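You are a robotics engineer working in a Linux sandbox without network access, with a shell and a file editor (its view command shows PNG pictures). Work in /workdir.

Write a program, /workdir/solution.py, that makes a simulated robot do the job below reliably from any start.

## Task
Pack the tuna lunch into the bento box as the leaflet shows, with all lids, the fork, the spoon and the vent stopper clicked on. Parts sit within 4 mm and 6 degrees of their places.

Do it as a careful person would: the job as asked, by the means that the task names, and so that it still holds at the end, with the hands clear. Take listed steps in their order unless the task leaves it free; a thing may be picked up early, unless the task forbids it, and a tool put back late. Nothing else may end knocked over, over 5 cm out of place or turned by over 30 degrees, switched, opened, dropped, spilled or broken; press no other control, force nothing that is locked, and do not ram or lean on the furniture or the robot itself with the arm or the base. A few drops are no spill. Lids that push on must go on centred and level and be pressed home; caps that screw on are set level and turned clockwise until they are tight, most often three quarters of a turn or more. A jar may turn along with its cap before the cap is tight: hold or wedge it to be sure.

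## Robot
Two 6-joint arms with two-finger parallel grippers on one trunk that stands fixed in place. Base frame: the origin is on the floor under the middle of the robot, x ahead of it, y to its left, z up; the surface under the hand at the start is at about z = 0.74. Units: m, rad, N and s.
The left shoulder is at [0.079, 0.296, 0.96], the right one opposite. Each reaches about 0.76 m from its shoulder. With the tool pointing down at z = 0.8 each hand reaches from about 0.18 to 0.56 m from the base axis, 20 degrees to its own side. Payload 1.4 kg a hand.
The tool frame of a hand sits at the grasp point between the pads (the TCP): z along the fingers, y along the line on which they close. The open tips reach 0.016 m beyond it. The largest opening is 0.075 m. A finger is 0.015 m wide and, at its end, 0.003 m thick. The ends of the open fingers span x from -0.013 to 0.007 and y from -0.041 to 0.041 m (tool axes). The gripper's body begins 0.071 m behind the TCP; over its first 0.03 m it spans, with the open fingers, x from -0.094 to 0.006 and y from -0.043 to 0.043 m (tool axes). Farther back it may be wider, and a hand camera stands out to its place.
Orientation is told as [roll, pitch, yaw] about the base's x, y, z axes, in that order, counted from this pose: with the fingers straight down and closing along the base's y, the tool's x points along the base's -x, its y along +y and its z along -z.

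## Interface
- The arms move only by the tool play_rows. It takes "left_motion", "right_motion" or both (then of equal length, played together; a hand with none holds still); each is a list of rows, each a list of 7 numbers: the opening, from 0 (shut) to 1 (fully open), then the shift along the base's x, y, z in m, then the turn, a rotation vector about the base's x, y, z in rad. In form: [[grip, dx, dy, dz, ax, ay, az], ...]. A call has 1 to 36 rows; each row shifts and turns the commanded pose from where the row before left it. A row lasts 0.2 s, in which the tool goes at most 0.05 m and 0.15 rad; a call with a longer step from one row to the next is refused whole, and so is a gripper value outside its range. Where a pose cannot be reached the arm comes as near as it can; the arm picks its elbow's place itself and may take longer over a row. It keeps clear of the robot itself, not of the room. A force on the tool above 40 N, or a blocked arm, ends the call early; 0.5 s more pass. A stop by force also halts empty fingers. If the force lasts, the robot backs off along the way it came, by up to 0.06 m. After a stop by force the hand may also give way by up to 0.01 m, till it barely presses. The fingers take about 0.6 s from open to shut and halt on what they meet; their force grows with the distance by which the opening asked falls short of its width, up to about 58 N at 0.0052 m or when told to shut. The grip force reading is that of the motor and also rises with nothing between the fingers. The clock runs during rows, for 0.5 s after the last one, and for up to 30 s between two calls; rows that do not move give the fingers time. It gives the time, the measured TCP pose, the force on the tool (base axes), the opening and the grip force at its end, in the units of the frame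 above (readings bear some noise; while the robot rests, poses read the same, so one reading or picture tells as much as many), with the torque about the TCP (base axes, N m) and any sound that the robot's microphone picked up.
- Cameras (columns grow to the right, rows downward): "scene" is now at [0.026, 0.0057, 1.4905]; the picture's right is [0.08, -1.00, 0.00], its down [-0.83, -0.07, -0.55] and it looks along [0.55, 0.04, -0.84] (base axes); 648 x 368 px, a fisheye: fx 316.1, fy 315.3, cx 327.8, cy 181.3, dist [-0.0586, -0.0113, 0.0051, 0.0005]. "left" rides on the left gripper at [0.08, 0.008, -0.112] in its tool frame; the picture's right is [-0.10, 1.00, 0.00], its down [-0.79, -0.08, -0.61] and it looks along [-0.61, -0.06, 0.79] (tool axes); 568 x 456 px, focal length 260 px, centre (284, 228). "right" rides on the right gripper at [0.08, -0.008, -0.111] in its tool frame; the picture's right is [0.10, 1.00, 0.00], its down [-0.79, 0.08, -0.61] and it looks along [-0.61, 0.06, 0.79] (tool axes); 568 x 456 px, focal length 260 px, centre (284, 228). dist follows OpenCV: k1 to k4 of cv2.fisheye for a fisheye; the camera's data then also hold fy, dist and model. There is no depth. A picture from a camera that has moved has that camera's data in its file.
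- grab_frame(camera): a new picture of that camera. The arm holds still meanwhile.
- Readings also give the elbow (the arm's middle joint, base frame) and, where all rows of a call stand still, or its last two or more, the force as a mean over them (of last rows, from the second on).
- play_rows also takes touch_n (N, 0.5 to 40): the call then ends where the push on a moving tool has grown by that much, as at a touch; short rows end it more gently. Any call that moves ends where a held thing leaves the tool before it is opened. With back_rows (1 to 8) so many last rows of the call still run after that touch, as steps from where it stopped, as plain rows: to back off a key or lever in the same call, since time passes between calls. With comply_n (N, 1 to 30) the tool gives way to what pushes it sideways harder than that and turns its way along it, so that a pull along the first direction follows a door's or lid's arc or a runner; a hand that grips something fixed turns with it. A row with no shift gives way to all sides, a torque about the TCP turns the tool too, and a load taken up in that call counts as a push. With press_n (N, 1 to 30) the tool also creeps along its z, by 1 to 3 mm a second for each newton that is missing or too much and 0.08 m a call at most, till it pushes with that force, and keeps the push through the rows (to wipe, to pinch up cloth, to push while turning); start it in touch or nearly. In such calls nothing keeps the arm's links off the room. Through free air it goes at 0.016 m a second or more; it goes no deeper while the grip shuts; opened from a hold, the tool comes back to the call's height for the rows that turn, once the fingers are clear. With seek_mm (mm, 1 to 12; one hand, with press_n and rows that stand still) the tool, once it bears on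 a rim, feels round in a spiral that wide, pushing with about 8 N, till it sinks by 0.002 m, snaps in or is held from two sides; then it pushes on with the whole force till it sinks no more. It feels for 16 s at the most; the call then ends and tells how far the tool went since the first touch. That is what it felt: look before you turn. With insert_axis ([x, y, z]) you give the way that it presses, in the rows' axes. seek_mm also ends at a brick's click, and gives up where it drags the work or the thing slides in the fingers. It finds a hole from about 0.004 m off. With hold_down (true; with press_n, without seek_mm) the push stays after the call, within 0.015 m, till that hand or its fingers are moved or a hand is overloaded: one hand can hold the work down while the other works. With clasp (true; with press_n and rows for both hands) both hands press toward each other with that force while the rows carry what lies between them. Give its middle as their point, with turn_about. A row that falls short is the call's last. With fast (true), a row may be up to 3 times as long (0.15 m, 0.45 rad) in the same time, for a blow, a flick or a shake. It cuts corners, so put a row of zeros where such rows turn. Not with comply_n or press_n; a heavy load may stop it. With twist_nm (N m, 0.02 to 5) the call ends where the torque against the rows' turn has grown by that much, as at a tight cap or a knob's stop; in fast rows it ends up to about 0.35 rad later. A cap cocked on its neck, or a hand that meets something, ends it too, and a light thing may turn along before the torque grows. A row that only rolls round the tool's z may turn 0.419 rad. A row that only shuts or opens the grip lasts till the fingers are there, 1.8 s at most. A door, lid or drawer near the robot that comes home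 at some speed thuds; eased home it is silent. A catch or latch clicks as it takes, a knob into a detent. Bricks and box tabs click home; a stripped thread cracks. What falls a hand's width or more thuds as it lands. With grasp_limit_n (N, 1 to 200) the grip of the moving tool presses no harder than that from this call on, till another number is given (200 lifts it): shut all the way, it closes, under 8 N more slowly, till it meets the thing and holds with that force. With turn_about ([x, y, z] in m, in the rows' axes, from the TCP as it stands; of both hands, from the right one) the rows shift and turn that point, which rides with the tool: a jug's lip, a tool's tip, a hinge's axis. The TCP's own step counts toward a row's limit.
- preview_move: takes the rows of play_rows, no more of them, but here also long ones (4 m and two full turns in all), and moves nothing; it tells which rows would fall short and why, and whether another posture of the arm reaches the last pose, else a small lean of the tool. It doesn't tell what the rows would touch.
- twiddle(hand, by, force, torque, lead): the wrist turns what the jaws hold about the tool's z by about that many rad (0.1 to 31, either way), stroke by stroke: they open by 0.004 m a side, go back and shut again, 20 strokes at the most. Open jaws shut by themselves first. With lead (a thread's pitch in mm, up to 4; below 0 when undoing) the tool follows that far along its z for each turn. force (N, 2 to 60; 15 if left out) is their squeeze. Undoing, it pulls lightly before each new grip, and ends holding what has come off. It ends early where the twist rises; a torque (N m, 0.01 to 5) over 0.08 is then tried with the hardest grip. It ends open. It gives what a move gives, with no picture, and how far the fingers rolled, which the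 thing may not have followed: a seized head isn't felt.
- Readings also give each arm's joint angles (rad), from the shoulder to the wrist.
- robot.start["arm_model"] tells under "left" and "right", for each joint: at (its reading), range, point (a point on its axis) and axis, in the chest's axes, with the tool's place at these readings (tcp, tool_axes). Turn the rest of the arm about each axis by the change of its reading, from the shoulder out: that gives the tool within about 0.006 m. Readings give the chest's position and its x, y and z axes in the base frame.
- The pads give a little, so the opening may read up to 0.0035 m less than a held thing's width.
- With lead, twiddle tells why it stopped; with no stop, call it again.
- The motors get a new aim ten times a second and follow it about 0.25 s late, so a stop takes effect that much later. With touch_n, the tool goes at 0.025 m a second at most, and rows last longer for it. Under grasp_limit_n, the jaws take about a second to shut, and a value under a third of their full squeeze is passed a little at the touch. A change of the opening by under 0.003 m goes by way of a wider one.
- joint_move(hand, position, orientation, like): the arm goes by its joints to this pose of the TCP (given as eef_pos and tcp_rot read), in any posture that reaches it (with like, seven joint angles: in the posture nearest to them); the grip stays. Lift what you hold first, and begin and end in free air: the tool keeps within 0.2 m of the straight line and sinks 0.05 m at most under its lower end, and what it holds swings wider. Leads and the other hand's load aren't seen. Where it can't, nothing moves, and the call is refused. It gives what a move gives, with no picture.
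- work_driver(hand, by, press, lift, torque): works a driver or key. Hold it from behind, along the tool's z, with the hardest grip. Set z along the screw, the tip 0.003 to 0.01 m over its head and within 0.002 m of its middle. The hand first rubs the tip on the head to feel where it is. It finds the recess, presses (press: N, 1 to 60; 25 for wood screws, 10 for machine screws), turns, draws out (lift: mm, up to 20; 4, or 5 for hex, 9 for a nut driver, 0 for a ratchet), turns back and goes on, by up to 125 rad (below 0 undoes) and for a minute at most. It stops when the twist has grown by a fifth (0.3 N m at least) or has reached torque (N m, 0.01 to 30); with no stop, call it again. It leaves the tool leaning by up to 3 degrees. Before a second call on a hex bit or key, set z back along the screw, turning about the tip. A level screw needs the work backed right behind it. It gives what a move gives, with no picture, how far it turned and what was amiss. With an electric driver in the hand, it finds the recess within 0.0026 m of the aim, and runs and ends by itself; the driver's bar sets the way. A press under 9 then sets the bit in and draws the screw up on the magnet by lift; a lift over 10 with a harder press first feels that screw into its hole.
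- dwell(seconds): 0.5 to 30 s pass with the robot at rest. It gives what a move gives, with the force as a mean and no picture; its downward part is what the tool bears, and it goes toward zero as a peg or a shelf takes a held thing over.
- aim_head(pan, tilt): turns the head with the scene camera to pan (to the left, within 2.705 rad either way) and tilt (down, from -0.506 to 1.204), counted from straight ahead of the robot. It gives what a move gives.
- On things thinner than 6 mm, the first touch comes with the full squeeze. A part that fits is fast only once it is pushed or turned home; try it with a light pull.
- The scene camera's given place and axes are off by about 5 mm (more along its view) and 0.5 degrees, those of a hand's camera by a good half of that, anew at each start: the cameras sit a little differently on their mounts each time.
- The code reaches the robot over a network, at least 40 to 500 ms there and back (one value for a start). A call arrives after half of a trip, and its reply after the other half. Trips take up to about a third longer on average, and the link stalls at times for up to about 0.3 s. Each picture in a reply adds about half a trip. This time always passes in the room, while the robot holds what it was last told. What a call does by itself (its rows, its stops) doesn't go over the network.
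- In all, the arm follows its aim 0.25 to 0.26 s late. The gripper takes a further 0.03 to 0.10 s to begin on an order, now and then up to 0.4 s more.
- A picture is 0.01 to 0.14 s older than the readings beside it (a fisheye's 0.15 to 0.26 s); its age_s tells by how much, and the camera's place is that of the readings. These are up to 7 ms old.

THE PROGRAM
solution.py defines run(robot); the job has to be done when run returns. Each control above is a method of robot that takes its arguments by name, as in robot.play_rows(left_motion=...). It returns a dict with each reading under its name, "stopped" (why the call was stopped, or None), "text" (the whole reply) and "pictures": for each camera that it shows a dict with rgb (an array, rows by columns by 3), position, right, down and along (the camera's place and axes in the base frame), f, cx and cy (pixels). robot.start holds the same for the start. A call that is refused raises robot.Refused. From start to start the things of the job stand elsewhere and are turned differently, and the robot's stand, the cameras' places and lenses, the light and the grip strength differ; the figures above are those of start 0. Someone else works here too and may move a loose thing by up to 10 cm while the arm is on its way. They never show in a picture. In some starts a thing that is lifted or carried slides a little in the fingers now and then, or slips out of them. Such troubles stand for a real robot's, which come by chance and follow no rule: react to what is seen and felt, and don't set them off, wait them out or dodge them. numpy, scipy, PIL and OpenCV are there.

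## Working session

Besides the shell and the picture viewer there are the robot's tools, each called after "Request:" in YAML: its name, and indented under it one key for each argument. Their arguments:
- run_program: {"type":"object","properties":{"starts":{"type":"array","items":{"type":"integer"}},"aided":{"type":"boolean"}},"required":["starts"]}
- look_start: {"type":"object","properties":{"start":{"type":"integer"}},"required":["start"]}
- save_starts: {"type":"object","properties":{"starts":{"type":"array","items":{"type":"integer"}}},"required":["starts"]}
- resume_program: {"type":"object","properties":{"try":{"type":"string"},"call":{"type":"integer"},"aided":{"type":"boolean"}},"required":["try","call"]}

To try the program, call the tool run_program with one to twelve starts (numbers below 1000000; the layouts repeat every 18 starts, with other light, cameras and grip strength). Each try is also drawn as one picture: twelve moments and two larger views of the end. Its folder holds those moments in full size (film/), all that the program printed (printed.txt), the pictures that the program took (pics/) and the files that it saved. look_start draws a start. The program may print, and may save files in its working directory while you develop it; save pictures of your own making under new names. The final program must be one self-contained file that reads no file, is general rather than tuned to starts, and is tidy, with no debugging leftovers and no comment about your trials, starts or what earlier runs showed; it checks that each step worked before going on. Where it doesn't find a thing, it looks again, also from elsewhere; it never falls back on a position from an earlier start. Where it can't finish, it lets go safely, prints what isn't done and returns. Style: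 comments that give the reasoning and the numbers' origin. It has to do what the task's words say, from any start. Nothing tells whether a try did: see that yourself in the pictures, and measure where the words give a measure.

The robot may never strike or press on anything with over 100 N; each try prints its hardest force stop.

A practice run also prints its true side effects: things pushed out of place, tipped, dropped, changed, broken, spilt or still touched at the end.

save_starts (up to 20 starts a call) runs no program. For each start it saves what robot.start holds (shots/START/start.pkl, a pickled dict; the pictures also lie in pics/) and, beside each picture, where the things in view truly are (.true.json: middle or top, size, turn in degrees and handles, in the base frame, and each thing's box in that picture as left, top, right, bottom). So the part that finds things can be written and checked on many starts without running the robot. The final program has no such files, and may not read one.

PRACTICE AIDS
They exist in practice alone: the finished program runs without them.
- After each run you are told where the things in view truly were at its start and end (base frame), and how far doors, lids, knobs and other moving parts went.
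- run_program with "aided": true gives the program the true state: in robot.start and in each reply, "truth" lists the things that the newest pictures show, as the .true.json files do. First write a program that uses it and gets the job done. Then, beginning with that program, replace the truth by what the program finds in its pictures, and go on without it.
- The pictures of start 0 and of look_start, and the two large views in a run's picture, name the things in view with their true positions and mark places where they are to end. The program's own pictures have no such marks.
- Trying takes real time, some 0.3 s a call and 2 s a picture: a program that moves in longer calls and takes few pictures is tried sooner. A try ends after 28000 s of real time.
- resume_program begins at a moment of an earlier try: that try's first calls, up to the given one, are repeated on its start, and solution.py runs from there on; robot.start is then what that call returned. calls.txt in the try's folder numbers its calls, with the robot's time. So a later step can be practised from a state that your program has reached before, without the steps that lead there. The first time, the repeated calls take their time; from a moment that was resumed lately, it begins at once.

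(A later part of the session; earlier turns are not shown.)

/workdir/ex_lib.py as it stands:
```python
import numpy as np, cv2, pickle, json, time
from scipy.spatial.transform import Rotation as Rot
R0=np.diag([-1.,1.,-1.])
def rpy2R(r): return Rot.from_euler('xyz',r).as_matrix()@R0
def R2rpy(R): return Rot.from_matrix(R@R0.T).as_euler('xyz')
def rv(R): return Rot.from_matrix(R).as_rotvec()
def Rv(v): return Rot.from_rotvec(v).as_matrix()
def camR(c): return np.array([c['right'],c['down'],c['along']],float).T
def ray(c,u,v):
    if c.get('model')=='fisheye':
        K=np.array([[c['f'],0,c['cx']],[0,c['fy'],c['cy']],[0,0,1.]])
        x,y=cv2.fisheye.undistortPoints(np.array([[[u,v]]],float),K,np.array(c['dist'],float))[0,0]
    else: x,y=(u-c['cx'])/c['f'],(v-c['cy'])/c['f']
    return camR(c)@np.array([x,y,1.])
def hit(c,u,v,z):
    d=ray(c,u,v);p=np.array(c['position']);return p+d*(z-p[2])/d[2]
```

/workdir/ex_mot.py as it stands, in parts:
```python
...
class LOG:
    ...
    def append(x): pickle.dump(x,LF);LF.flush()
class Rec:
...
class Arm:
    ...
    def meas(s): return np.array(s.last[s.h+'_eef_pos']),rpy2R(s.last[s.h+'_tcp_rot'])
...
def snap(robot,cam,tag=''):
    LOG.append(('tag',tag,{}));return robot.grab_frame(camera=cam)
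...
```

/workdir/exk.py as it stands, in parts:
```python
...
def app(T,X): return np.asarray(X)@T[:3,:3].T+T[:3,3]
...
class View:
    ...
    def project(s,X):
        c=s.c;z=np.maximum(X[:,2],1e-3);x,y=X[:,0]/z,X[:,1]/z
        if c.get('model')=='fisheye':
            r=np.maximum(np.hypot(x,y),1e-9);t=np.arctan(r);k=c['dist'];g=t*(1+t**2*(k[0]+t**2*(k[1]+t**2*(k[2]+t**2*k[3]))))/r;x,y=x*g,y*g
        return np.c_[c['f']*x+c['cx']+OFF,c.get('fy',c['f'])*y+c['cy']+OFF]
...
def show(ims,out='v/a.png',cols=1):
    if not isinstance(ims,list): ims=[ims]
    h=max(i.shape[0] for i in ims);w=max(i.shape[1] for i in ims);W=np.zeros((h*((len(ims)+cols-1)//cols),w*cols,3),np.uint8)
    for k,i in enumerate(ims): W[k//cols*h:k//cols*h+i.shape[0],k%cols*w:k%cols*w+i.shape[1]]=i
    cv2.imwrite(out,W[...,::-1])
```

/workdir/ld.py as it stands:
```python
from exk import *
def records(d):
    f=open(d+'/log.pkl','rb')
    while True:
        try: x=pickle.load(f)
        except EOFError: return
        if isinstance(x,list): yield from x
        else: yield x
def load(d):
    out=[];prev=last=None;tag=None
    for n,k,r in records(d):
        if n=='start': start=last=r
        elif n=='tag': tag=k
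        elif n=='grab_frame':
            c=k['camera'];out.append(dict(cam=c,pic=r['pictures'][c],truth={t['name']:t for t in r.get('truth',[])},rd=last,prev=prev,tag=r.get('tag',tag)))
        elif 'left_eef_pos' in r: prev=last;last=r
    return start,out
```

View /workdir/v/a.png

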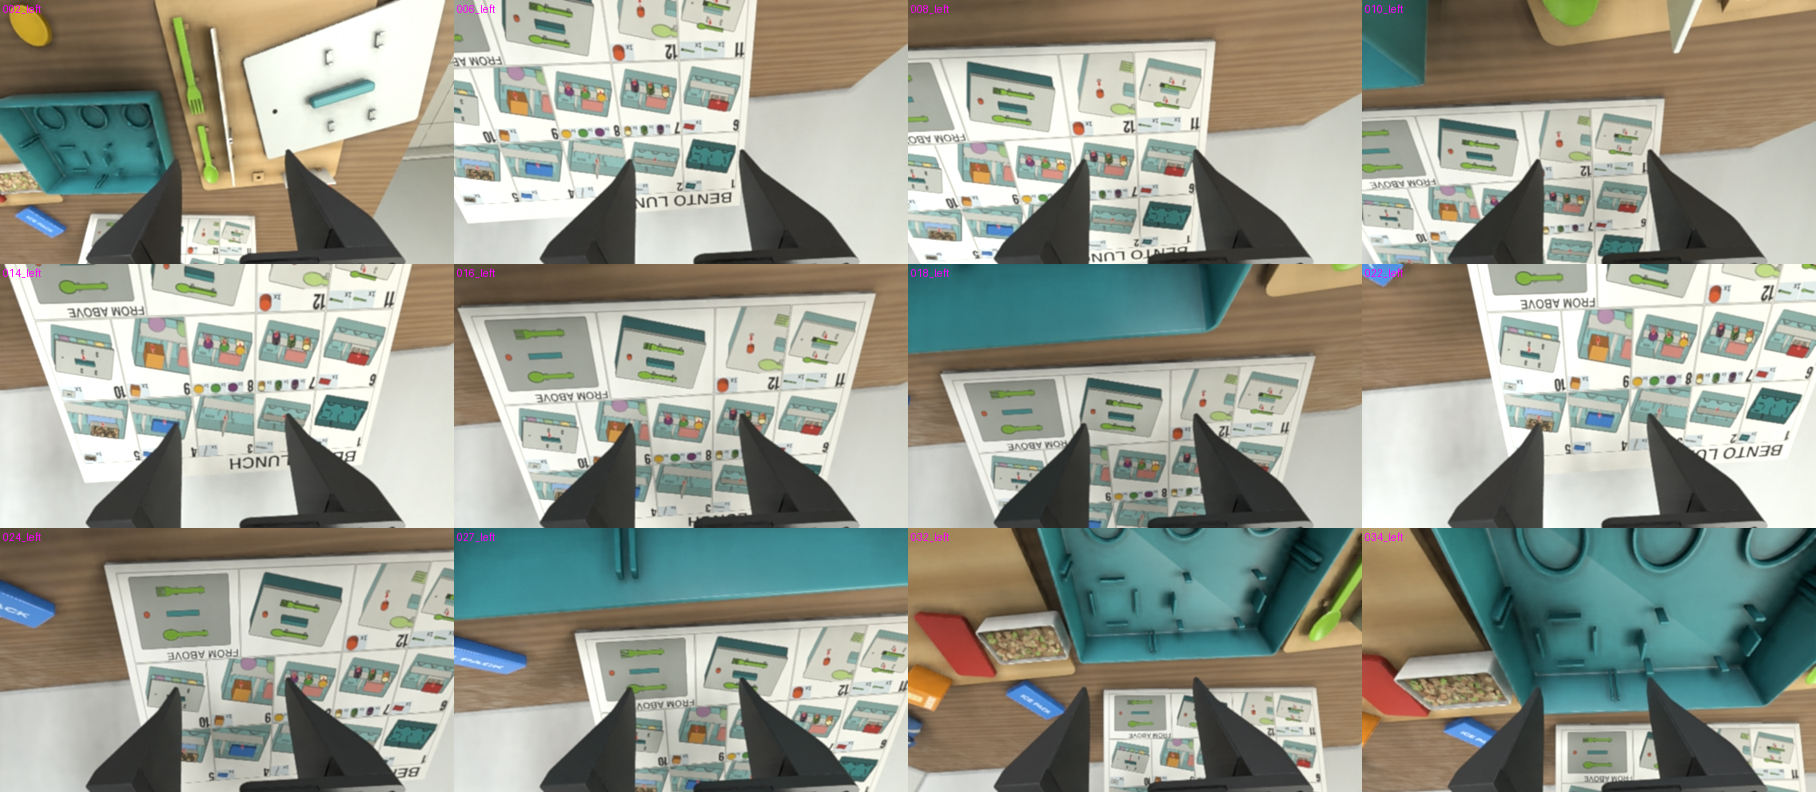

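```bash
mkdir -p /workdir/src; cd /workdir; export OMP_NUM_THREADS=1 OPENBLAS_NUM_THREADS=1
cat > src/a_geom.py <<'E'
import cv2
import numpy as np
from scipy.spatial.transform import Rotation

cv2.setNumThreads(1)
MM = 0.001
DEG = np.pi / 180
UP = np.array([0.0, 0.0, 1.0])
TABLE = 0.74
FINGERS_DOWN = np.diag([-1.0, 1.0, -1.0])


# ---------------------------------------------------------------- poses (4 x 4 matrices)

def unit(v):
    return v / np.maximum(np.linalg.norm(v, axis=-1, keepdims=True), 1e-12)


def norm(v):
    return np.linalg.norm(v, axis=-1)


def turn(vector):
    return cv2.Rodrigues(np.asarray(vector, float))[0]


def turn_vector(R):
    return Rotation.from_matrix(R).as_rotvec()


def pose(R=np.eye(3), p=(0, 0, 0)):
    T = np.eye(4)
    T[:3, :3], T[:3, 3] = R, p
    return T


def flat(x=0.0, y=0.0, z=0.0, yaw=0.0):
    return pose(turn([0, 0, yaw]), (x, y, z))


def inv(T):
    return pose(T[:3, :3].T, -T[:3, :3].T @ T[:3, 3])


def apply(T, points):
    return np.asarray(points) @ T[:3, :3].T + T[:3, 3]


def shifted(T, by):
    return pose(T[:3, :3], T[:3, 3] + by)


def twist(x, about=np.zeros(3)):
    """The motion that turns by x[3:] about a point and shifts by x[:3]."""
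    R = turn(x[3:])
    return pose(R, x[:3] + about - R @ about)


def difference(A, B):
    """Shift and turn vector that lead from pose B to pose A."""
    return np.r_[A[:3, 3] - B[:3, 3], turn_vector(A[:3, :3] @ B[:3, :3].T)]


def moved(T, x):
    return pose(turn(x[3:]) @ T[:3, :3], T[:3, 3] + x[:3])


def yaw_of(T):
    return np.arctan2(T[1, 0], T[0, 0])


def tilt_of(T):
    return np.arccos(np.clip(T[2, 2], -1, 1))


def wrap(angle):
    return (angle + np.pi) % (2 * np.pi) - np.pi


def hand_pose(p, yaw=0.0, lean=0.0):
    """Fingers down, then pointing ahead by `lean` about their closing line, then turned by `yaw`."""
    return pose(turn([0, 0, yaw]) @ turn([0, -lean, 0]) @ FINGERS_DOWN, p)


def tool_reading(reply, hand):
    R = Rotation.from_euler("xyz", reply[hand + "_tcp_rot"]).as_matrix() @ FINGERS_DOWN
    return pose(R, reply[hand + "_eef_pos"])

E
cat > src/c_kin.py <<'E'

# ---------------------------------------------------------------- arm kinematics

class Kinematics:
    """Closed-form model of one arm, with its lengths and ranges taken from robot.start.

    Angles: azimuth, then shoulder, elbow and wrist pitch in that vertical plane, the wrist's
    swing out of the plane, and the roll about the tool's z.
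    """

    def __init__(self, start, hand):
        model = start["arm_model"][hand]
        used = [0, 1, 3, 4, 5, 6]  # the third entry is a stand-in without any range
        points = np.array(model["point"])[used] + start["chest position"]
        axes, at = np.array(model["axis"])[used], np.array(model["at"])[used]
        tool = np.array(model["tool_axes"])
        wrist = points[5] + axes[5] * ((points[4] - points[5]) @ axes[5])
        self.foot = np.r_[points[0, :2], points[1, 2]]
        self.offset = norm(points[1] - self.foot)
        self.upper, self.fore, self.link = norm(np.diff([*points[1:4], wrist], axis=0))
        self.tcp = tool @ (np.array(model["tcp"]) + start["chest position"] - wrist)
        forearm = points[3] - points[2]
        crank = np.arctan2(norm(forearm[:2]), forearm[2]) - at[1] - at[2]
        zero = np.array([0, 0, crank, -crank, -np.pi / 2, 0])
        self.low, self.high = np.array(model["range"])[used].T + zero
        self.low[0], self.high[0] = -2.0, 2.0  # nothing of the job lies behind the robot

    def chain(self, q):
        """Tool pose, and axis and a point of each joint."""
        out, side = np.array([np.cos(q[0]), np.sin(q[0]), 0]), np.array([-np.sin(q[0]), np.cos(q[0]), 0])
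        links = [np.sin(a) * out + np.cos(a) * UP for a in np.cumsum(q[1:4])]
        points = np.cumsum([self.foot, self.offset * out, self.upper * links[0],
                            self.fore * links[1], self.link * links[2], np.zeros(3)], axis=0)
        across = np.cross(side, links[2])
        z = np.cos(q[4]) * links[2] + np.sin(q[4]) * side
        x = np.cos(q[5]) * across + np.sin(q[5]) * np.cross(z, across)
        R = np.array([x, np.cross(z, x), z]).T
        return pose(R, points[5] + R @ self.tcp), np.array([UP, side, side, side, -across, z]), points

    def angles(self, T):
        """Joint angles for tool poses (..., 4, 4), and how far inside all limits they are (rad)."""
        x, z = T[..., :3, 0], T[..., :3, 2]
        wrist = T[..., :3, 3] - T[..., :3, :3] @ self.tcp - self.foot
        azimuth = np.arctan2(wrist[..., 1], wrist[..., 0])
        c, s = np.cos(azimuth), np.sin(azimuth)
        side = np.stack([-s, c, 0 * c], -1)
        pitch = np.arctan2(c * z[..., 0] + s * z[..., 1], z[..., 2]) % (2 * np.pi)
        across = np.stack([c * np.cos(pitch), s * np.cos(pitch), -np.sin(pitch)], -1)
        roll = np.arctan2((x * np.cross(z, across)).sum(-1), (x * across).sum(-1))
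        out = norm(wrist[..., :2]) - self.offset - self.link * np.sin(pitch)
        up = wrist[..., 2] - self.link * np.cos(pitch)
        bend = (out ** 2 + up ** 2 - self.upper ** 2 - self.fore ** 2) / (2 * self.upper * self.fore)
        elbow = np.arccos(np.clip(bend, -1, 1))
        shoulder = np.arctan2(out, up) - np.arctan2(self.fore * np.sin(elbow), self.upper + self.fore * np.cos(elbow))
        swing = np.arcsin(np.clip((z * side).sum(-1), -1, 1))
        q = np.stack([azimuth, shoulder, elbow, pitch - shoulder - elbow, swing, roll], -1)
        room = np.minimum(q - self.low, self.high - q)
        # An almost straight elbow bends a lot for very little reach, so its room is counted by reach.
        room[..., 2] = np.minimum(room[..., 2], 3 * (np.cos(max(self.low[2], 0)) - bend))
        return q, room.min(-1)

E
cat > t16.py <<'E'
exec(open('src/a_geom.py').read()+open('src/c_kin.py').read())
from ld import records
np.set_printoptions(linewidth=200,suppress=True,precision=4)
R=list(records('runs/005_start3'));s=R[0][2]
for h in ('left','right'):
    K=Kinematics(s,h);print(K.foot,K.offset,K.upper,K.fore,K.link,K.tcp,K.low,K.high);E=[];Q=[]
    for n,k,r in R:
        if n=='play_rows':
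            T=tool_reading(r,h);q,m=K.angles(T);E.append(difference(K.chain(q)[0],T));Q.append(np.r_[q,np.array(r[h+'_joint angles'])[[0,1,3,4,5,6]]])
    print(np.abs(E).max(0));print(np.array(Q)[[0,-5]])
q=Q[-5][:6];T,A,P=K.chain(q)
print(np.abs(np.array([difference(K.chain(q+1e-6*e)[0],T)/1e-6 for e in np.eye(6)])-np.c_[np.cross(A,T[:3,3]-P),A]).max())
E
python t16.py
```

```text
[0.0599 0.3    0.9598] 0.019954197553397144 0.26400965891421463 0.2522755041616209 0.07401254965319518 [0.044  0.     0.1663] [-2.     -1.5359 -0.2051 -1.2959 -1.5359 -2.0595] [2.     2.0595 2.8143 1.7759 1.5359 2.0595]
[0. 0. 0. 0. 0. 0.]
[[ 0.4353  0.1044  1.3545  1.6731  0.0209  0.4334 -0.436   0.103   1.597   1.431   1.592  -0.433 ]
 [-0.6196  0.6651  1.0926  1.3805  0.0015  0.1694  0.62    0.663   1.335   1.138   1.573  -0.169 ]]
[ 0.0599 -0.3     0.9598] 0.019985995096566993 0.26400018939387154 0.2522247807016591 0.07400290358399518 [ 0.044  -0.0001  0.1664] [-2.     -1.5359 -0.2054 -1.2956 -1.5359 -2.0595] [2.     2.0595 2.814  1.7762 1.5359 2.0595]
[0. 0. 0. 0. 0. 0.]
[[-0.6409  0.0504  1.5327  1.5513 -0.001  -0.1379 -0.641   0.049   1.773   1.311   1.571  -0.138 ]
 [ 0.1478 -0.0877  1.9294  0.8216  0.7939 -0.9405  0.147  -0.087   2.171   0.581   0.777  -0.941 ]]
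1.5807102887732682e-07
```

```bash
cd /workdir; export OMP_NUM_THREADS=1 OPENBLAS_NUM_THREADS=1
cat > t17.py <<'E'
exec(open('src/a_geom.py').read()+open('src/c_kin.py').read())
import json,pickle
s=pickle.load(open('shots/0/start.pkl','rb'));K={h:Kinematics(s,h) for h in ('left','right')}
def truth(st):
    D={}
    for c in ('scene','left','right'):
        for t in json.load(open(f'shots/{st}/pics/000_{c}.true.json'))['things']: D[t['name']]=t
    return D
# name, place, z seated(tcp), z hover, yaws, offsets along x
P=[('long divider',(0,-.012),.05,.12,[0,180],[-.06,0,.06]),('short divider',(.03,.037),.05,.12,[90,270],[0]),('ice pack',(-.048,.037),.022,.09,[0,180],[0]),('mayonnaise pot',(-.078,-.049),.04,.105,range(0,360,10),[0]),('onion pot',(.078,-.049),.04,.105,range(0,360,10),[0]),('cracker pack',(.078,.037),.045,.11,[0,90,180,270],[0]),('bento lid',(0,0),.085,.105,[0,180],[0]),('lunch spoon',(0,.045),.085,.1,[0,180],[0]),('vent stopper',(.1,0),.085,.1,range(0,360,10),[0])]
def best(h,poses):
    for lean in (0,10,20,30,40,50):
        if any(min(K[h].angles(hand_pose(p,y,lean*DEG))[1] for p in ps)>0.06 for y,ps in poses): return str(lean//10)
    return '-'
for name,xy,z0,z1,yaws,offs in P:
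    out=[];out2=[]
    for st in range(18):
        D=truth(st);b=D['bento box'];B=flat(*b['centre'][:2],.74,b['yaw']*DEG)
        def f(B,xy,zs,y): return ''.join(best(h,[(yaw_of(B)+a*DEG,[apply(B,[xy[0]+o,xy[1],z]) for z in zs]) for a in y for o in offs]) for h in K)
        out.append(f(B,xy,(z0,z1),yaws) if name not in('long divider','bento lid','lunch spoon') else f(B,xy,(z0,z1),[0])+'/'+f(B,xy,(z0,z1),[180]))
        if name in D:
            t=D[name];B=flat(*t['centre'][:2],.75,t['yaw']*DEG);y=[0,180] if name=='short divider' else yaws
            out2.append(f(B,(0,0),(z0,z0+.04),y) if name not in('long divider','bento lid','lunch spoon') else f(B,(0,0),(z0,z0+.04),[0])+'/'+f(B,(0,0),(z0,z0+.04),[180]))
        else: out2.append('?')
    print(name[:9].ljust(9),'put ',' '.join(o.ljust(5) for o in out));print(' '*9,'pick',' '.join(o.ljust(5) for o in out2))
print(' '*14,' '.join(str(i).ljust(5) for i in range(18)))
E
python t17.py
```

```text
long divi put  0-/-- 0-/04 0-/04 0-/00 0-/00 02/-- 00/-0 00/-0 --/01 0-/03 0-/-0 03/-- 02/0- 0-/-0 --/02 -0/0- 0-/03 0-/02
          pick 0-/-- 0-/-- 0-/-- 0-/-- 0-/-- 0-/-- 0-/-- 0-/-- 0-/-- 0-/-- 0-/-- 0-/-- 0-/-- 0-/-- 0-/-- 0-/-- 0-/-- 0-/--
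short div put  0-    1-    35    12    00    05    00    02    00    1-    00    0-    0-    00    01    00    0-    04   
          pick 2-    --    --    0-    0-    1-    0-    0-    0-    --    0-    0-    5-    0-    1-    0-    2-    3-   
ice pack  put  0-    0-    0-    03    01    04    00    00    12    0-    01    05    02    01    02    00    0-    05   
          pick -3    -0    --    -3    50    42    40    05    -0    --    50    -3    00    -0    31    -0    5-    3-   
mayonnais put  02    0-    04    02    03    00    00    00    04    05    00    00    02    00    04    00    05    04   
          pick 00    00    -0    40    ?     40    50    20    -0    -5    30    40    00    40    40    -0    00    40   
onion pot put  04    03    02    00    00    03    00    00    00    00    00    04    05    00    02    03    00    00   
          pick 04    40    00    -0    00    00    30    40    00    00    -0    00    53    40    00    00    50    -0   
cracker p put  0-    05    34    20    00    0-    00    02    00    04    00    0-    05    10    00    01    03    03   
          pick -0    -0    -0    -1    -0    00    20    -0    -3    -3    -0    -3    40    -0    -0    -0    00    -0   
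bento lid put  0-/-- 0-/0- 1-/0- 0-/01 --/00 04/-- 0-/-0 00/-- --/02 0-/05 0-/-0 05/-- 03/0- 0-/-0 --/02 -0/0- 0-/04 0-/03
          pick --/0- 0-/-- 1-/-- 0-/0- --/0- --/0- 0-/0- 0-/-- 0-/-- 0-/-- 0-/0- 0-/-- 0-/0- 0-/-- 0-/-- 0-/-- --/0- 0-/0-
lunch spo put  0-/-- 0-/0- 3-/-- 0-/02 0-/00 05/-- 0-/-0 01/-0 --/00 0-/0- 0-/-0 0-/-- 03/0- 0-/-0 --/01 -0/0- 0-/05 0-/04
          pick 0-/-- 1-/-- 2-/-- 0-/-- 0-/-- 0-/-- 0-/-- 0-/-- 0-/-- 1-/-- 0-/-- 0-/-- 0-/-- 05/-- 0-/-- 0-/-- 0-/-- 0-/--
vent stop put  05    03    33    00    00    04    00    00    00    02    00    05    05    00    00    02    00    00   
          pick ?     ?     ?     ?     2-    ?     ?     ?     ?     ?     ?     ?     ?     ?     ?     ?     ?     ?    
               0     1     2     3     4     5     6     7     8     9     10    11    12    13    14    15    16    17   
```

```bash
cd /workdir; export OMP_NUM_THREADS=1 OPENBLAS_NUM_THREADS=1
cat > ex4.py <<'E'
def run(robot):
    robot=Rec(robot);rng=np.random.default_rng(1)
    A={h:Arm(robot,h) for h in ('left','right')};K={h:Kinematics(robot.start,h) for h in A}
    T={t['name']:t for t in robot.start['truth']}
    park={'left':([0.12,0.58,0.98],[0,0,1.35]),'right':([0.12,-0.58,0.98],[0,0,-1.35])}
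    def go(h,p,R,g=None):
        # via joint space so that the roll stays in range
        a=A[h];q0=K[h].angles(pose(a.R,a.p))[0];q1=K[h].angles(pose(R,p))[0];n=int(np.ceil(np.abs(q1-q0).max()/0.07))+1;rows=[];P=pose(a.R,a.p)
        if g is not None: a.g=g
        for f in np.linspace(0,1,n+1)[1:]:
            Q=K[h].chain(q0+(q1-q0)*f)[0];Q[2,3]=max(Q[2,3],P[2,3]+(p[2]-P[2,3])/(n-len(rows)));rows.append([a.g,*map(float,difference(Q,P))]);P=Q
        rows+=[[a.g,0,0,0,0,0,0]]*2
        for i in range(0,len(rows),36): a.last=robot.play_rows(**{h+'_motion':rows[i:i+36]})
        a.p,a.R=np.array(p),R;a.last['cmd']=(h,p,R);mp,mR=a.meas()
        if norm(mp-p)>0.016 or a.last['stopped']: print('bad',h,p,mp,a.last['stopped']);a.p,a.R=mp,mR
    def scene(pan,tilt):
        robot.aim_head(pan=pan,tilt=tilt);r=snap(robot,'scene','scene');T.update({t['name']:t for t in r['truth']})
    for h in A: go(h,park[h][0],rpy2R(park[h][1]))
    scene(0,1.05);scene(0.5,1.0);scene(-0.4,1.0)
    d=T['short divider']['centre'];T.setdefault('vent stopper',dict(centre=[d[0]+0.03,d[1]-0.03,0.75]))
    for h,names in (('left',['long divider','lunch fork','lunch spoon','short divider','vent stopper','bento lid']),('right',['ice pack','tuna salad tub','cracker pack','salad tub lid','mayonnaise pot','celery pot','onion pot','mayonnaise pot lid','celery pot lid','onion pot lid'])):
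        a=A[h];go(h,[0.3,0.3 if h=='left' else -0.3,0.98],rpy2R([0,0,0]))
        for n in names:
            if n not in T: continue
            V=[]
            for k in range(300):
                c=np.array(T[n]['centre'])
                if n=='bento lid': c=c+[*rng.uniform(-.06,.06,2),0]
                yaw=rng.uniform(-2.6,2.6);lean=rng.uniform(0,0.6)*(rng.random()<0.6);H=hand_pose([0,0,0],yaw,lean)
                cam=apply(H,[0.08,0,-0.112]);ray=unit(H[:3,:3]@[-rng.uniform(0.1,0.55),rng.uniform(-.25,.25),1])
                z=rng.uniform(0.835,0.87) if len(V)%3 else rng.uniform(0.86,0.93)
                if h=='right': z-=0.01
                cam[2]+=z;p=c-ray*(c[2]-cam[2])/ray[2]-apply(H,[0.08,0,-0.112]);H=hand_pose(p,yaw,lean)
                if K[h].angles(H)[1]>0.15 and p[0]<0.54 and p[0]>0.22 and (p[1]>0 if h=='left' else p[1]<0.05): V.append(H)
                if len(V)==(14 if n=='bento lid' else 7 if h=='left' else 3): break
            V.sort(key=lambda H:K[h].angles(H)[0][5]*(1 if names.index(n)%2 else -1))
            for H in V: go(h,H[:3,3],H[:3,:3]);snap(robot,h,n)
        go(h,[0.3,0.3 if h=='left' else -0.3,0.98],rpy2R([0,0,0]));go(h,park[h][0],rpy2R(park[h][1]))
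E
cat ex_lib.py ex_kin.py ex_mot.py src/a_geom.py src/c_kin.py ex4.py > solution.py
```

```text
(no output)
```

Request:
run_program:
  starts: [4,7,10]
  aided: true

```text
start 4: the program ran to its end; ended at 328 s after 172 calls; force stops 0; side effects: none; picture: runs/006_start4/film.png
truly, at the start (base frame, m): bento box middle [0.331, 0.085, 0.771], turned -162.0 degrees; long divider middle [0.369, 0.335, 0.776], turned 3.0 degrees; short divider middle [0.503, 0.485, 0.776], turned -87.0 degrees; ice pack middle [0.49, -0.153, 0.758], turned -175.0 degrees; tuna salad tub middle [0.395, -0.19, 0.766], turned -90.0 degrees; cracker pack middle [0.453, -0.434, 0.767], turned 78.0 degrees; celery pot middle [0.289, -0.33, 0.77], turned 61.0 degrees; onion pot middle [0.274, -0.158, 0.77], turned 47.0 degrees; salad tub lid middle [0.395, -0.33, 0.755], turned -90.0 degrees; mayonnaise pot lid middle [0.366, -0.442, 0.745], turned -11.0 degrees; celery pot lid middle [0.269, -0.249, 0.755], turned -136.0 degrees; onion pot lid middle [0.506, -0.296, 0.755], turned 116.0 degrees; bento lid middle [0.319, 0.505, 0.767], turned -175.0 degrees; lunch fork middle [0.296, 0.282, 0.762], turned 3.0 degrees; lunch spoon middle [0.446, 0.289, 0.762], turned 3.0 degrees; vent stopper middle [0.585, 0.435, 0.748], turned -173.0 degrees
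truly, at the end (base frame, m): bento box middle [0.331, 0.085, 0.771], turned -162.0 degrees; long divider middle [0.369, 0.335, 0.776], turned 3.0 degrees; short divider middle [0.503, 0.485, 0.776], turned -87.0 degrees; ice pack middle [0.49, -0.153, 0.758], turned -174.0 degrees; tuna salad tub middle [0.342, -0.214, 0.766], turned -94.0 degrees; cracker pack middle [0.453, -0.434, 0.767], turned 78.0 degrees; mayonnaise pot middle [0.54, -0.379, 0.766], turned 12.0 degrees; celery pot middle [0.289, -0.33, 0.77], turned 61.0 degrees; onion pot middle [0.274, -0.158, 0.77], turned 47.0 degrees; salad tub lid middle [0.395, -0.33, 0.755], turned -90.0 degrees; mayonnaise pot lid middle [0.366, -0.442, 0.745], turned -11.0 degrees; celery pot lid middle [0.269, -0.249, 0.755], turned -136.0 degrees; onion pot lid middle [0.506, -0.296, 0.755], turned 116.0 degrees; bento lid middle [0.319, 0.505, 0.767], turned -175.0 degrees; lunch fork middle [0.296, 0.282, 0.762], turned 3.0 degrees; lunch spoon middle [0.446, 0.289, 0.762], turned 3.0 degrees

start 7: the program ran to its end; ended at 347 s after 172 calls; force stops 0; side effects: none; picture: runs/006_start7/film.png
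truly, at the start (base frame, m): bento box middle [0.312, 0.092, 0.771], turned -2.0 degrees; long divider middle [0.367, 0.304, 0.776], turned -3.0 degrees; short divider middle [0.515, 0.441, 0.776], turned -93.0 degrees; ice pack middle [0.516, 0.147, 0.748], turned -104.0 degrees; tuna salad tub middle [0.318, -0.168, 0.766], turned 175.0 degrees; cracker pack middle [0.584, -0.275, 0.762], turned 75.0 degrees; mayonnaise pot middle [0.452, -0.086, 0.76], turned 69.0 degrees; celery pot middle [0.411, -0.207, 0.77], turned -124.0 degrees; onion pot middle [0.315, -0.262, 0.77], turned -148.0 degrees; salad tub lid middle [0.477, -0.287, 0.755], turned -170.0 degrees; mayonnaise pot lid middle [0.228, -0.259, 0.755], turned 88.0 degrees; celery pot lid middle [0.449, -0.369, 0.755], turned -70.0 degrees; onion pot lid middle [0.334, -0.417, 0.752], turned -174.0 degrees; bento lid middle [0.343, 0.424, 0.767], turned -3.0 degrees; lunch fork middle [0.289, 0.258, 0.762], turned -3.0 degrees; lunch spoon middle [0.439, 0.251, 0.762], turned -3.0 degrees
truly, at the end (base frame, m): bento box middle [0.312, 0.092, 0.771], turned -2.0 degrees; long divider middle [0.367, 0.304, 0.776], turned -3.0 degrees; short divider middle [0.515, 0.441, 0.776], turned -93.0 degrees; ice pack middle [0.516, 0.147, 0.748], turned -104.0 degrees; tuna salad tub middle [0.318, -0.168, 0.766], turned 175.0 degrees; cracker pack middle [0.584, -0.275, 0.762], turned 75.0 degrees; mayonnaise pot middle [0.452, -0.086, 0.76], turned 69.0 degrees; celery pot middle [0.411, -0.207, 0.77], turned -124.0 degrees; onion pot middle [0.315, -0.262, 0.77], turned -148.0 degrees; salad tub lid middle [0.477, -0.287, 0.755], turned -170.0 degrees; mayonnaise pot lid middle [0.228, -0.259, 0.755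], turned 88.0 degrees; celery pot lid middle [0.449, -0.369, 0.755], turned -70.0 degrees; onion pot lid middle [0.334, -0.417, 0.752], turned -174.0 degrees; bento lid middle [0.343, 0.424, 0.767], turned -3.0 degrees; lunch fork middle [0.289, 0.258, 0.762], turned -3.0 degrees; lunch spoon middle [0.439, 0.251, 0.762], turned -3.0 degrees

start 10: the program ran to its end; ended at 351 s after 175 calls; force stops 0; side effects: none; picture: runs/006_start10/film.png
truly, at the start (base frame, m): bento box middle [0.344, 0.044, 0.771], turned -76.0 degrees; long divider middle [0.365, 0.297, 0.776], turned 5.0 degrees; short divider middle [0.493, 0.452, 0.776], turned -85.0 degrees; ice pack middle [0.513, -0.102, 0.756], turned 83.0 degrees; tuna salad tub middle [0.501, -0.242, 0.766], turned 84.0 degrees; cracker pack middle [0.311, -0.43, 0.767], turned 5.0 degrees; mayonnaise pot middle [0.267, -0.235, 0.77], turned 47.0 degrees; celery pot middle [0.23, -0.449, 0.76], turned 176.0 degrees; onion pot middle [0.576, -0.269, 0.76], turned -111.0 degrees; salad tub lid middle [0.437, -0.415, 0.754], turned 115.0 degrees; mayonnaise pot lid middle [0.22, -0.322, 0.755], turned -108.0 degrees; celery pot lid middle [0.23, -0.16, 0.755], turned 114.0 degrees; onion pot lid middle [0.297, -0.34, 0.755], turned -63.0 degrees; bento lid middle [0.318, 0.48, 0.767], turned 124.0 degrees; lunch fork middle [0.293, 0.241, 0.762], turned 5.0 degrees; lunch spoon middle [0.443, 0.254, 0.762], turned 5.0 degrees
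truly, at the end (base frame, m): bento box middle [0.344, 0.044, 0.771], turned -76.0 degrees; long divider middle [0.365, 0.297, 0.776], turned 5.0 degrees; short divider middle [0.493, 0.452, 0.776], turned -85.0 degrees; ice pack middle [0.513, -0.102, 0.756], turned 83.0 degrees; tuna salad tub middle [0.501, -0.242, 0.766], turned 84.0 degrees; cracker pack middle [0.311, -0.43, 0.767], turned 5.0 degrees; mayonnaise pot middle [0.267, -0.235, 0.77], turned 47.0 degrees; celery pot middle [0.23, -0.449, 0.76], turned 176.0 degrees; onion pot middle [0.576, -0.269, 0.76], turned -111.0 degrees; salad tub lid middle [0.437, -0.415, 0.754], turned 115.0 degrees; mayonnaise pot lid middle [0.22, -0.322, 0.755], turned -108.0 degrees; celery pot lid middle [0.23, -0.16, 0.755], turned 114.0 degrees; onion pot lid middle [0.297, -0.34, 0.755], turned -63.0 degrees; bento lid middle [0.318, 0.48, 0.767], turned 124.0 degrees; lunch fork middle [0.293, 0.241, 0.762], turned 5.0 degrees; lunch spoon middle [0.443, 0.254, 0.762], turned 5.0 degrees
```

```bash
cd /workdir; export OMP_NUM_THREADS=1 OPENBLAS_NUM_THREADS=1
cat > t18.py <<'E'
from ld import *
import sys
st=sys.argv[1];tags=sys.argv[2].split(',');s,P=load('runs/006_start'+st)
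Q=[p for p in P if p['tag'] in tags][int(sys.argv[3]):int(sys.argv[4])]
show([p['pic']['rgb'][:368 if p['cam']=='scene' else 260] for p in Q],cols=3)
E
python t18.py 4 scene 0 3; cp v/a.png v/b.png; python t18.py 4 'long divider,lunch fork,lunch spoon,short divider,vent stopper' 14 29
```

```text
(no output)
```

View /workdir/v/b.png

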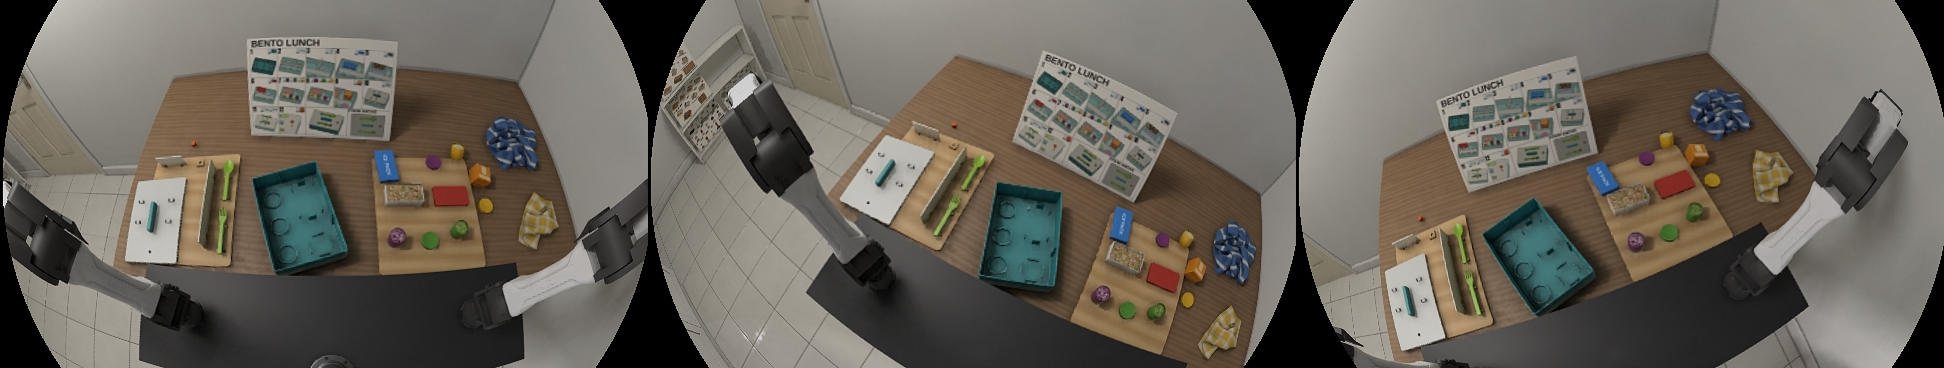

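View /workdir/v/a.png

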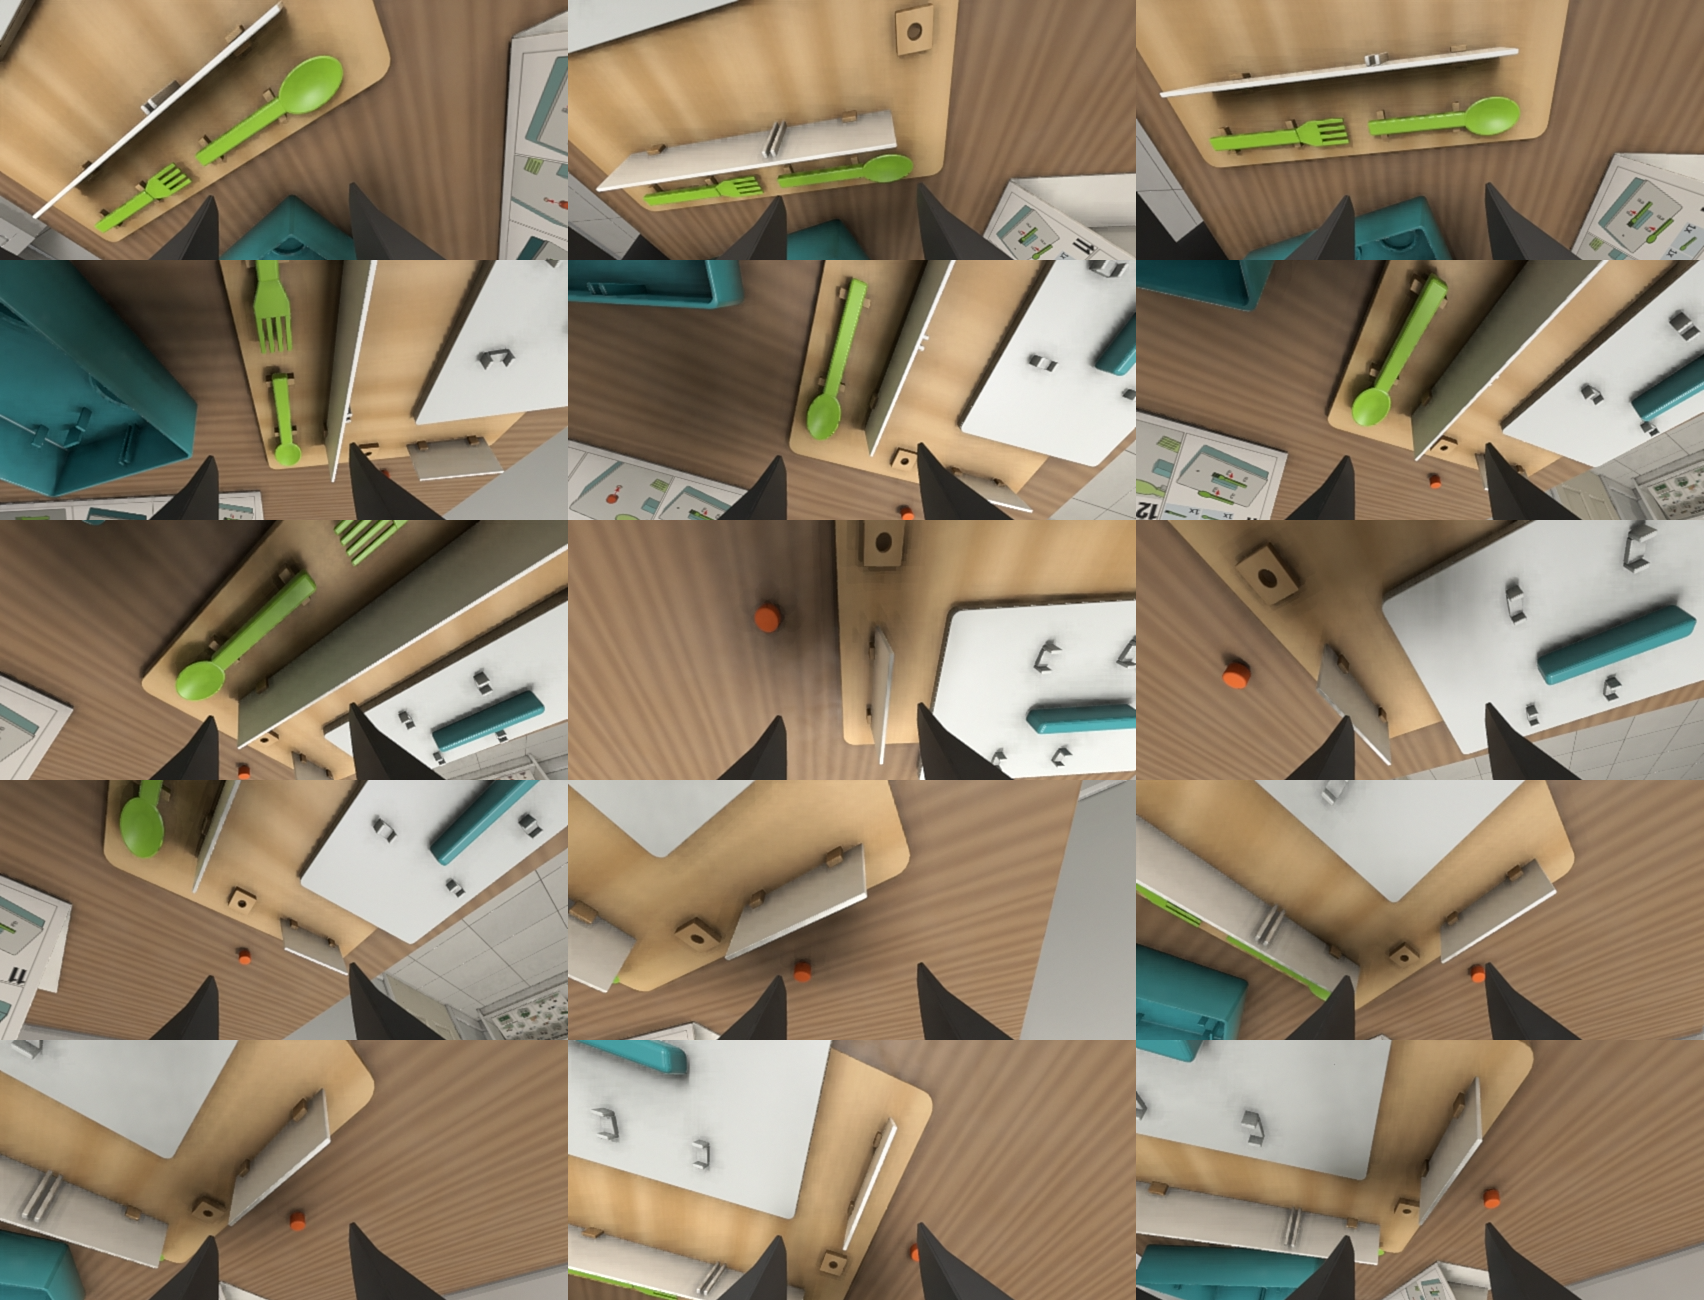

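```bash
cd /workdir; export OMP_NUM_THREADS=1 OPENBLAS_NUM_THREADS=1
cat > t19.py <<'E'
from ld import *
ims=[]
for st in (4,7,10):
    s,P=load(f'runs/006_start{st}')
    for p in P:
        if p['cam']=='right' and p['tag'] in p['truth']:
            b=p['truth'][p['tag']]['box'];c=np.array([b[0]+b[2],b[1]+b[3]])/2;w=max(b[2]-b[0],b[3]-b[1])*0.65+6
            M=np.array([[95/w,0,95-c[0]*95/w],[0,95/w,95-c[1]*95/w]]);ims.append((p['tag'],cv2.warpAffine(p['pic']['rgb'],M,(190,190),flags=cv2.INTER_CUBIC)))
ims.sort(key=lambda x:x[0]);print(len(ims));show([i[1] for i in ims],cols=10)
E
python t19.py
```

```text
Traceback (most recent call last):
  File "/workdir/t19.py", line 7, in <module>
    b=p['truth'][p['tag']]['box'];c=np.array([b[0]+b[2],b[1]+b[3]])/2;w=max(b[2]-b[0],b[3]-b[1])*0.65+6
      ~~~~~~~~~~~~~~~~~~~~^^^^^^^
KeyError: 'box'
```

View /workdir/v/a.png

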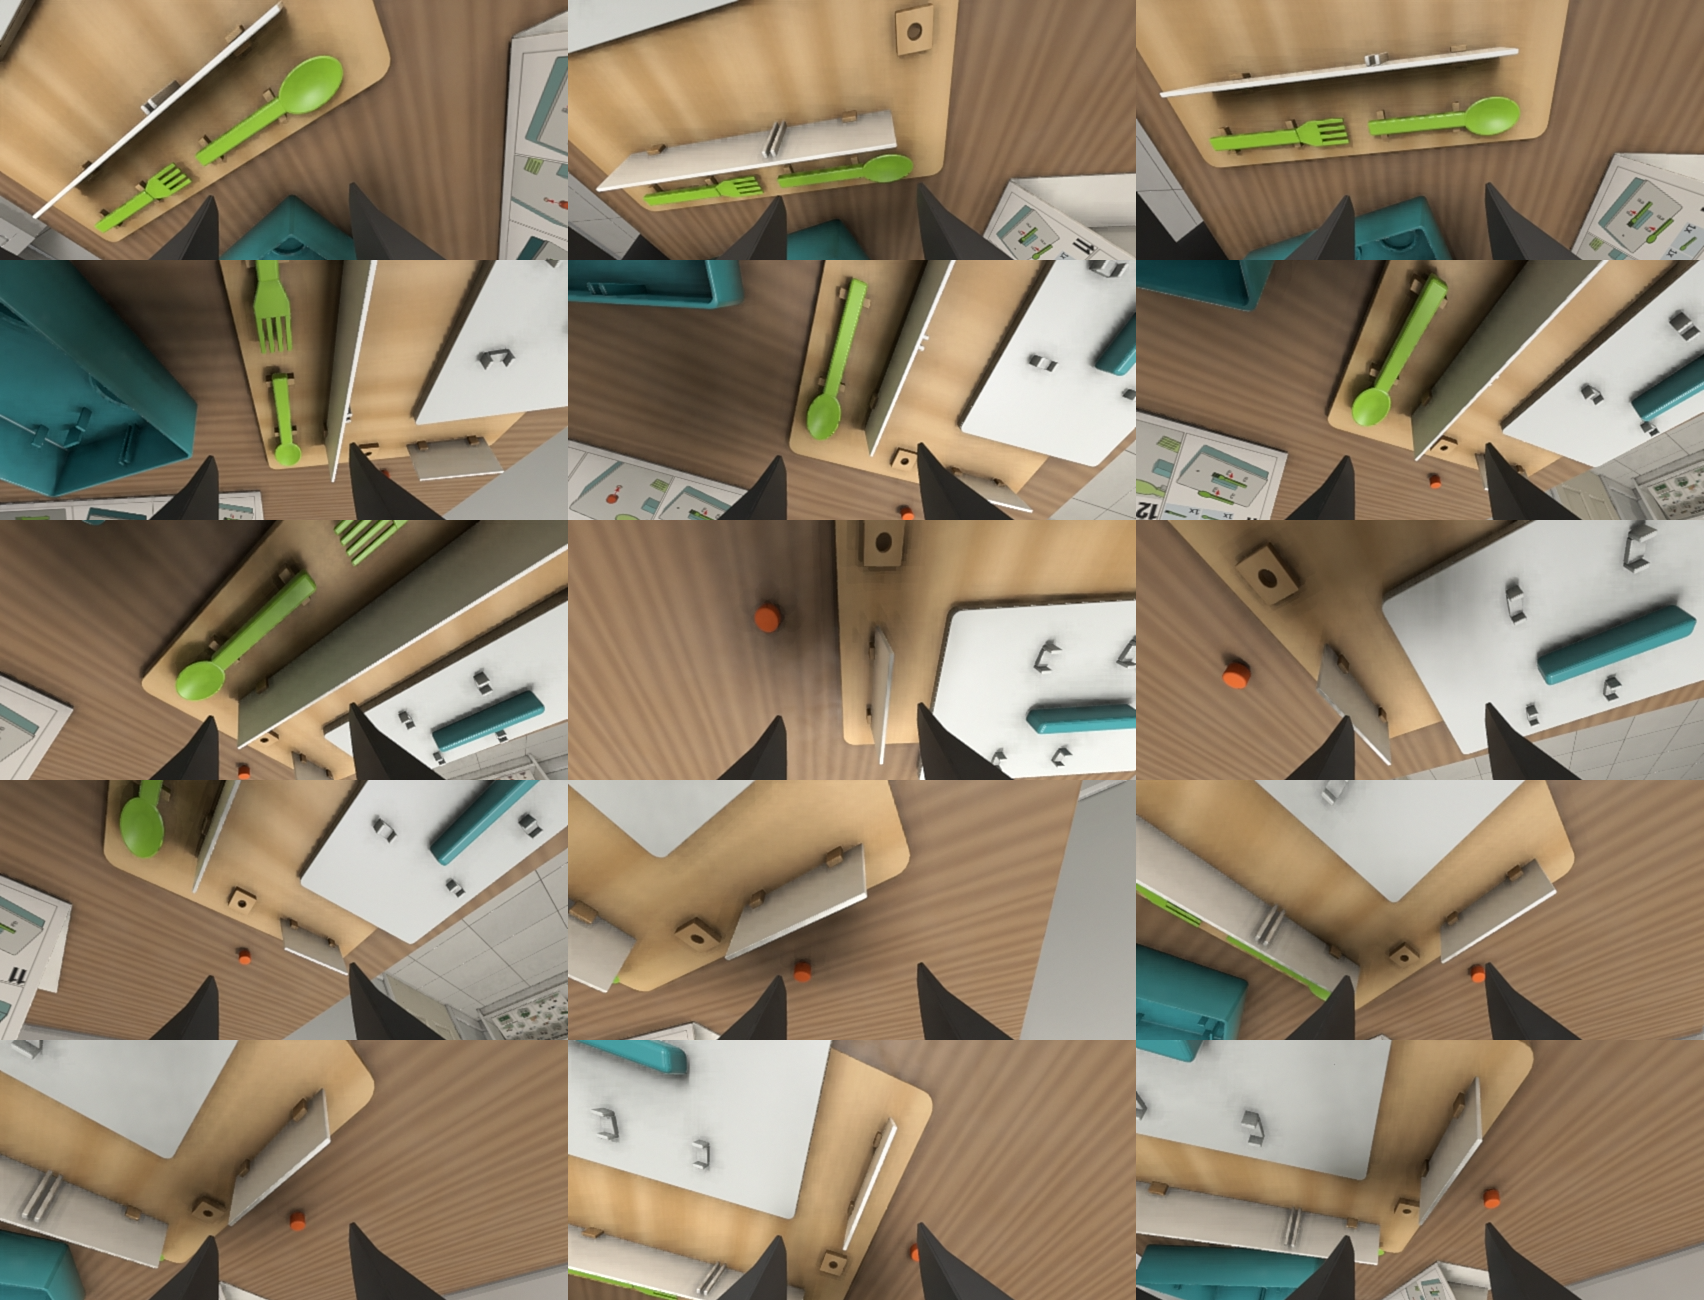

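```bash
cd /workdir; export OMP_NUM_THREADS=1 OPENBLAS_NUM_THREADS=1
cat > t19.py <<'E'
from ld import *
ims=[]
for st in (4,7,10):
    s,P=load(f'runs/006_start{st}')
    for p in P:
        if p['cam']=='right' and p['tag'] in p['truth']:
            t=p['truth'][p['tag']];v=View(p['pic']);X=app(inv(v.T),[t['centre']]);c=v.project(X)[0];w=260*(max(t['size'])*0.6+0.015)/X[0,2]
            M=np.array([[85/w,0,85-c[0]*85/w],[0,85/w,85-c[1]*85/w]]);ims.append((p['tag'],cv2.warpAffine(p['pic']['rgb'],M,(170,170),flags=cv2.INTER_CUBIC)))
ims.sort(key=lambda x:x[0]);print(len(ims),t);show([i[1] for i in ims],'v/c.png',cols=11)
E
python t19.py
```

```text
89 {'name': 'onion pot lid', 'centre': [0.297, -0.34, 0.755], 'size': [0.046, 0.046, 0.01], 'yaw': -63.0, 'tilt': 0, 'foot_top_z': [0.75, 0.76]}
```

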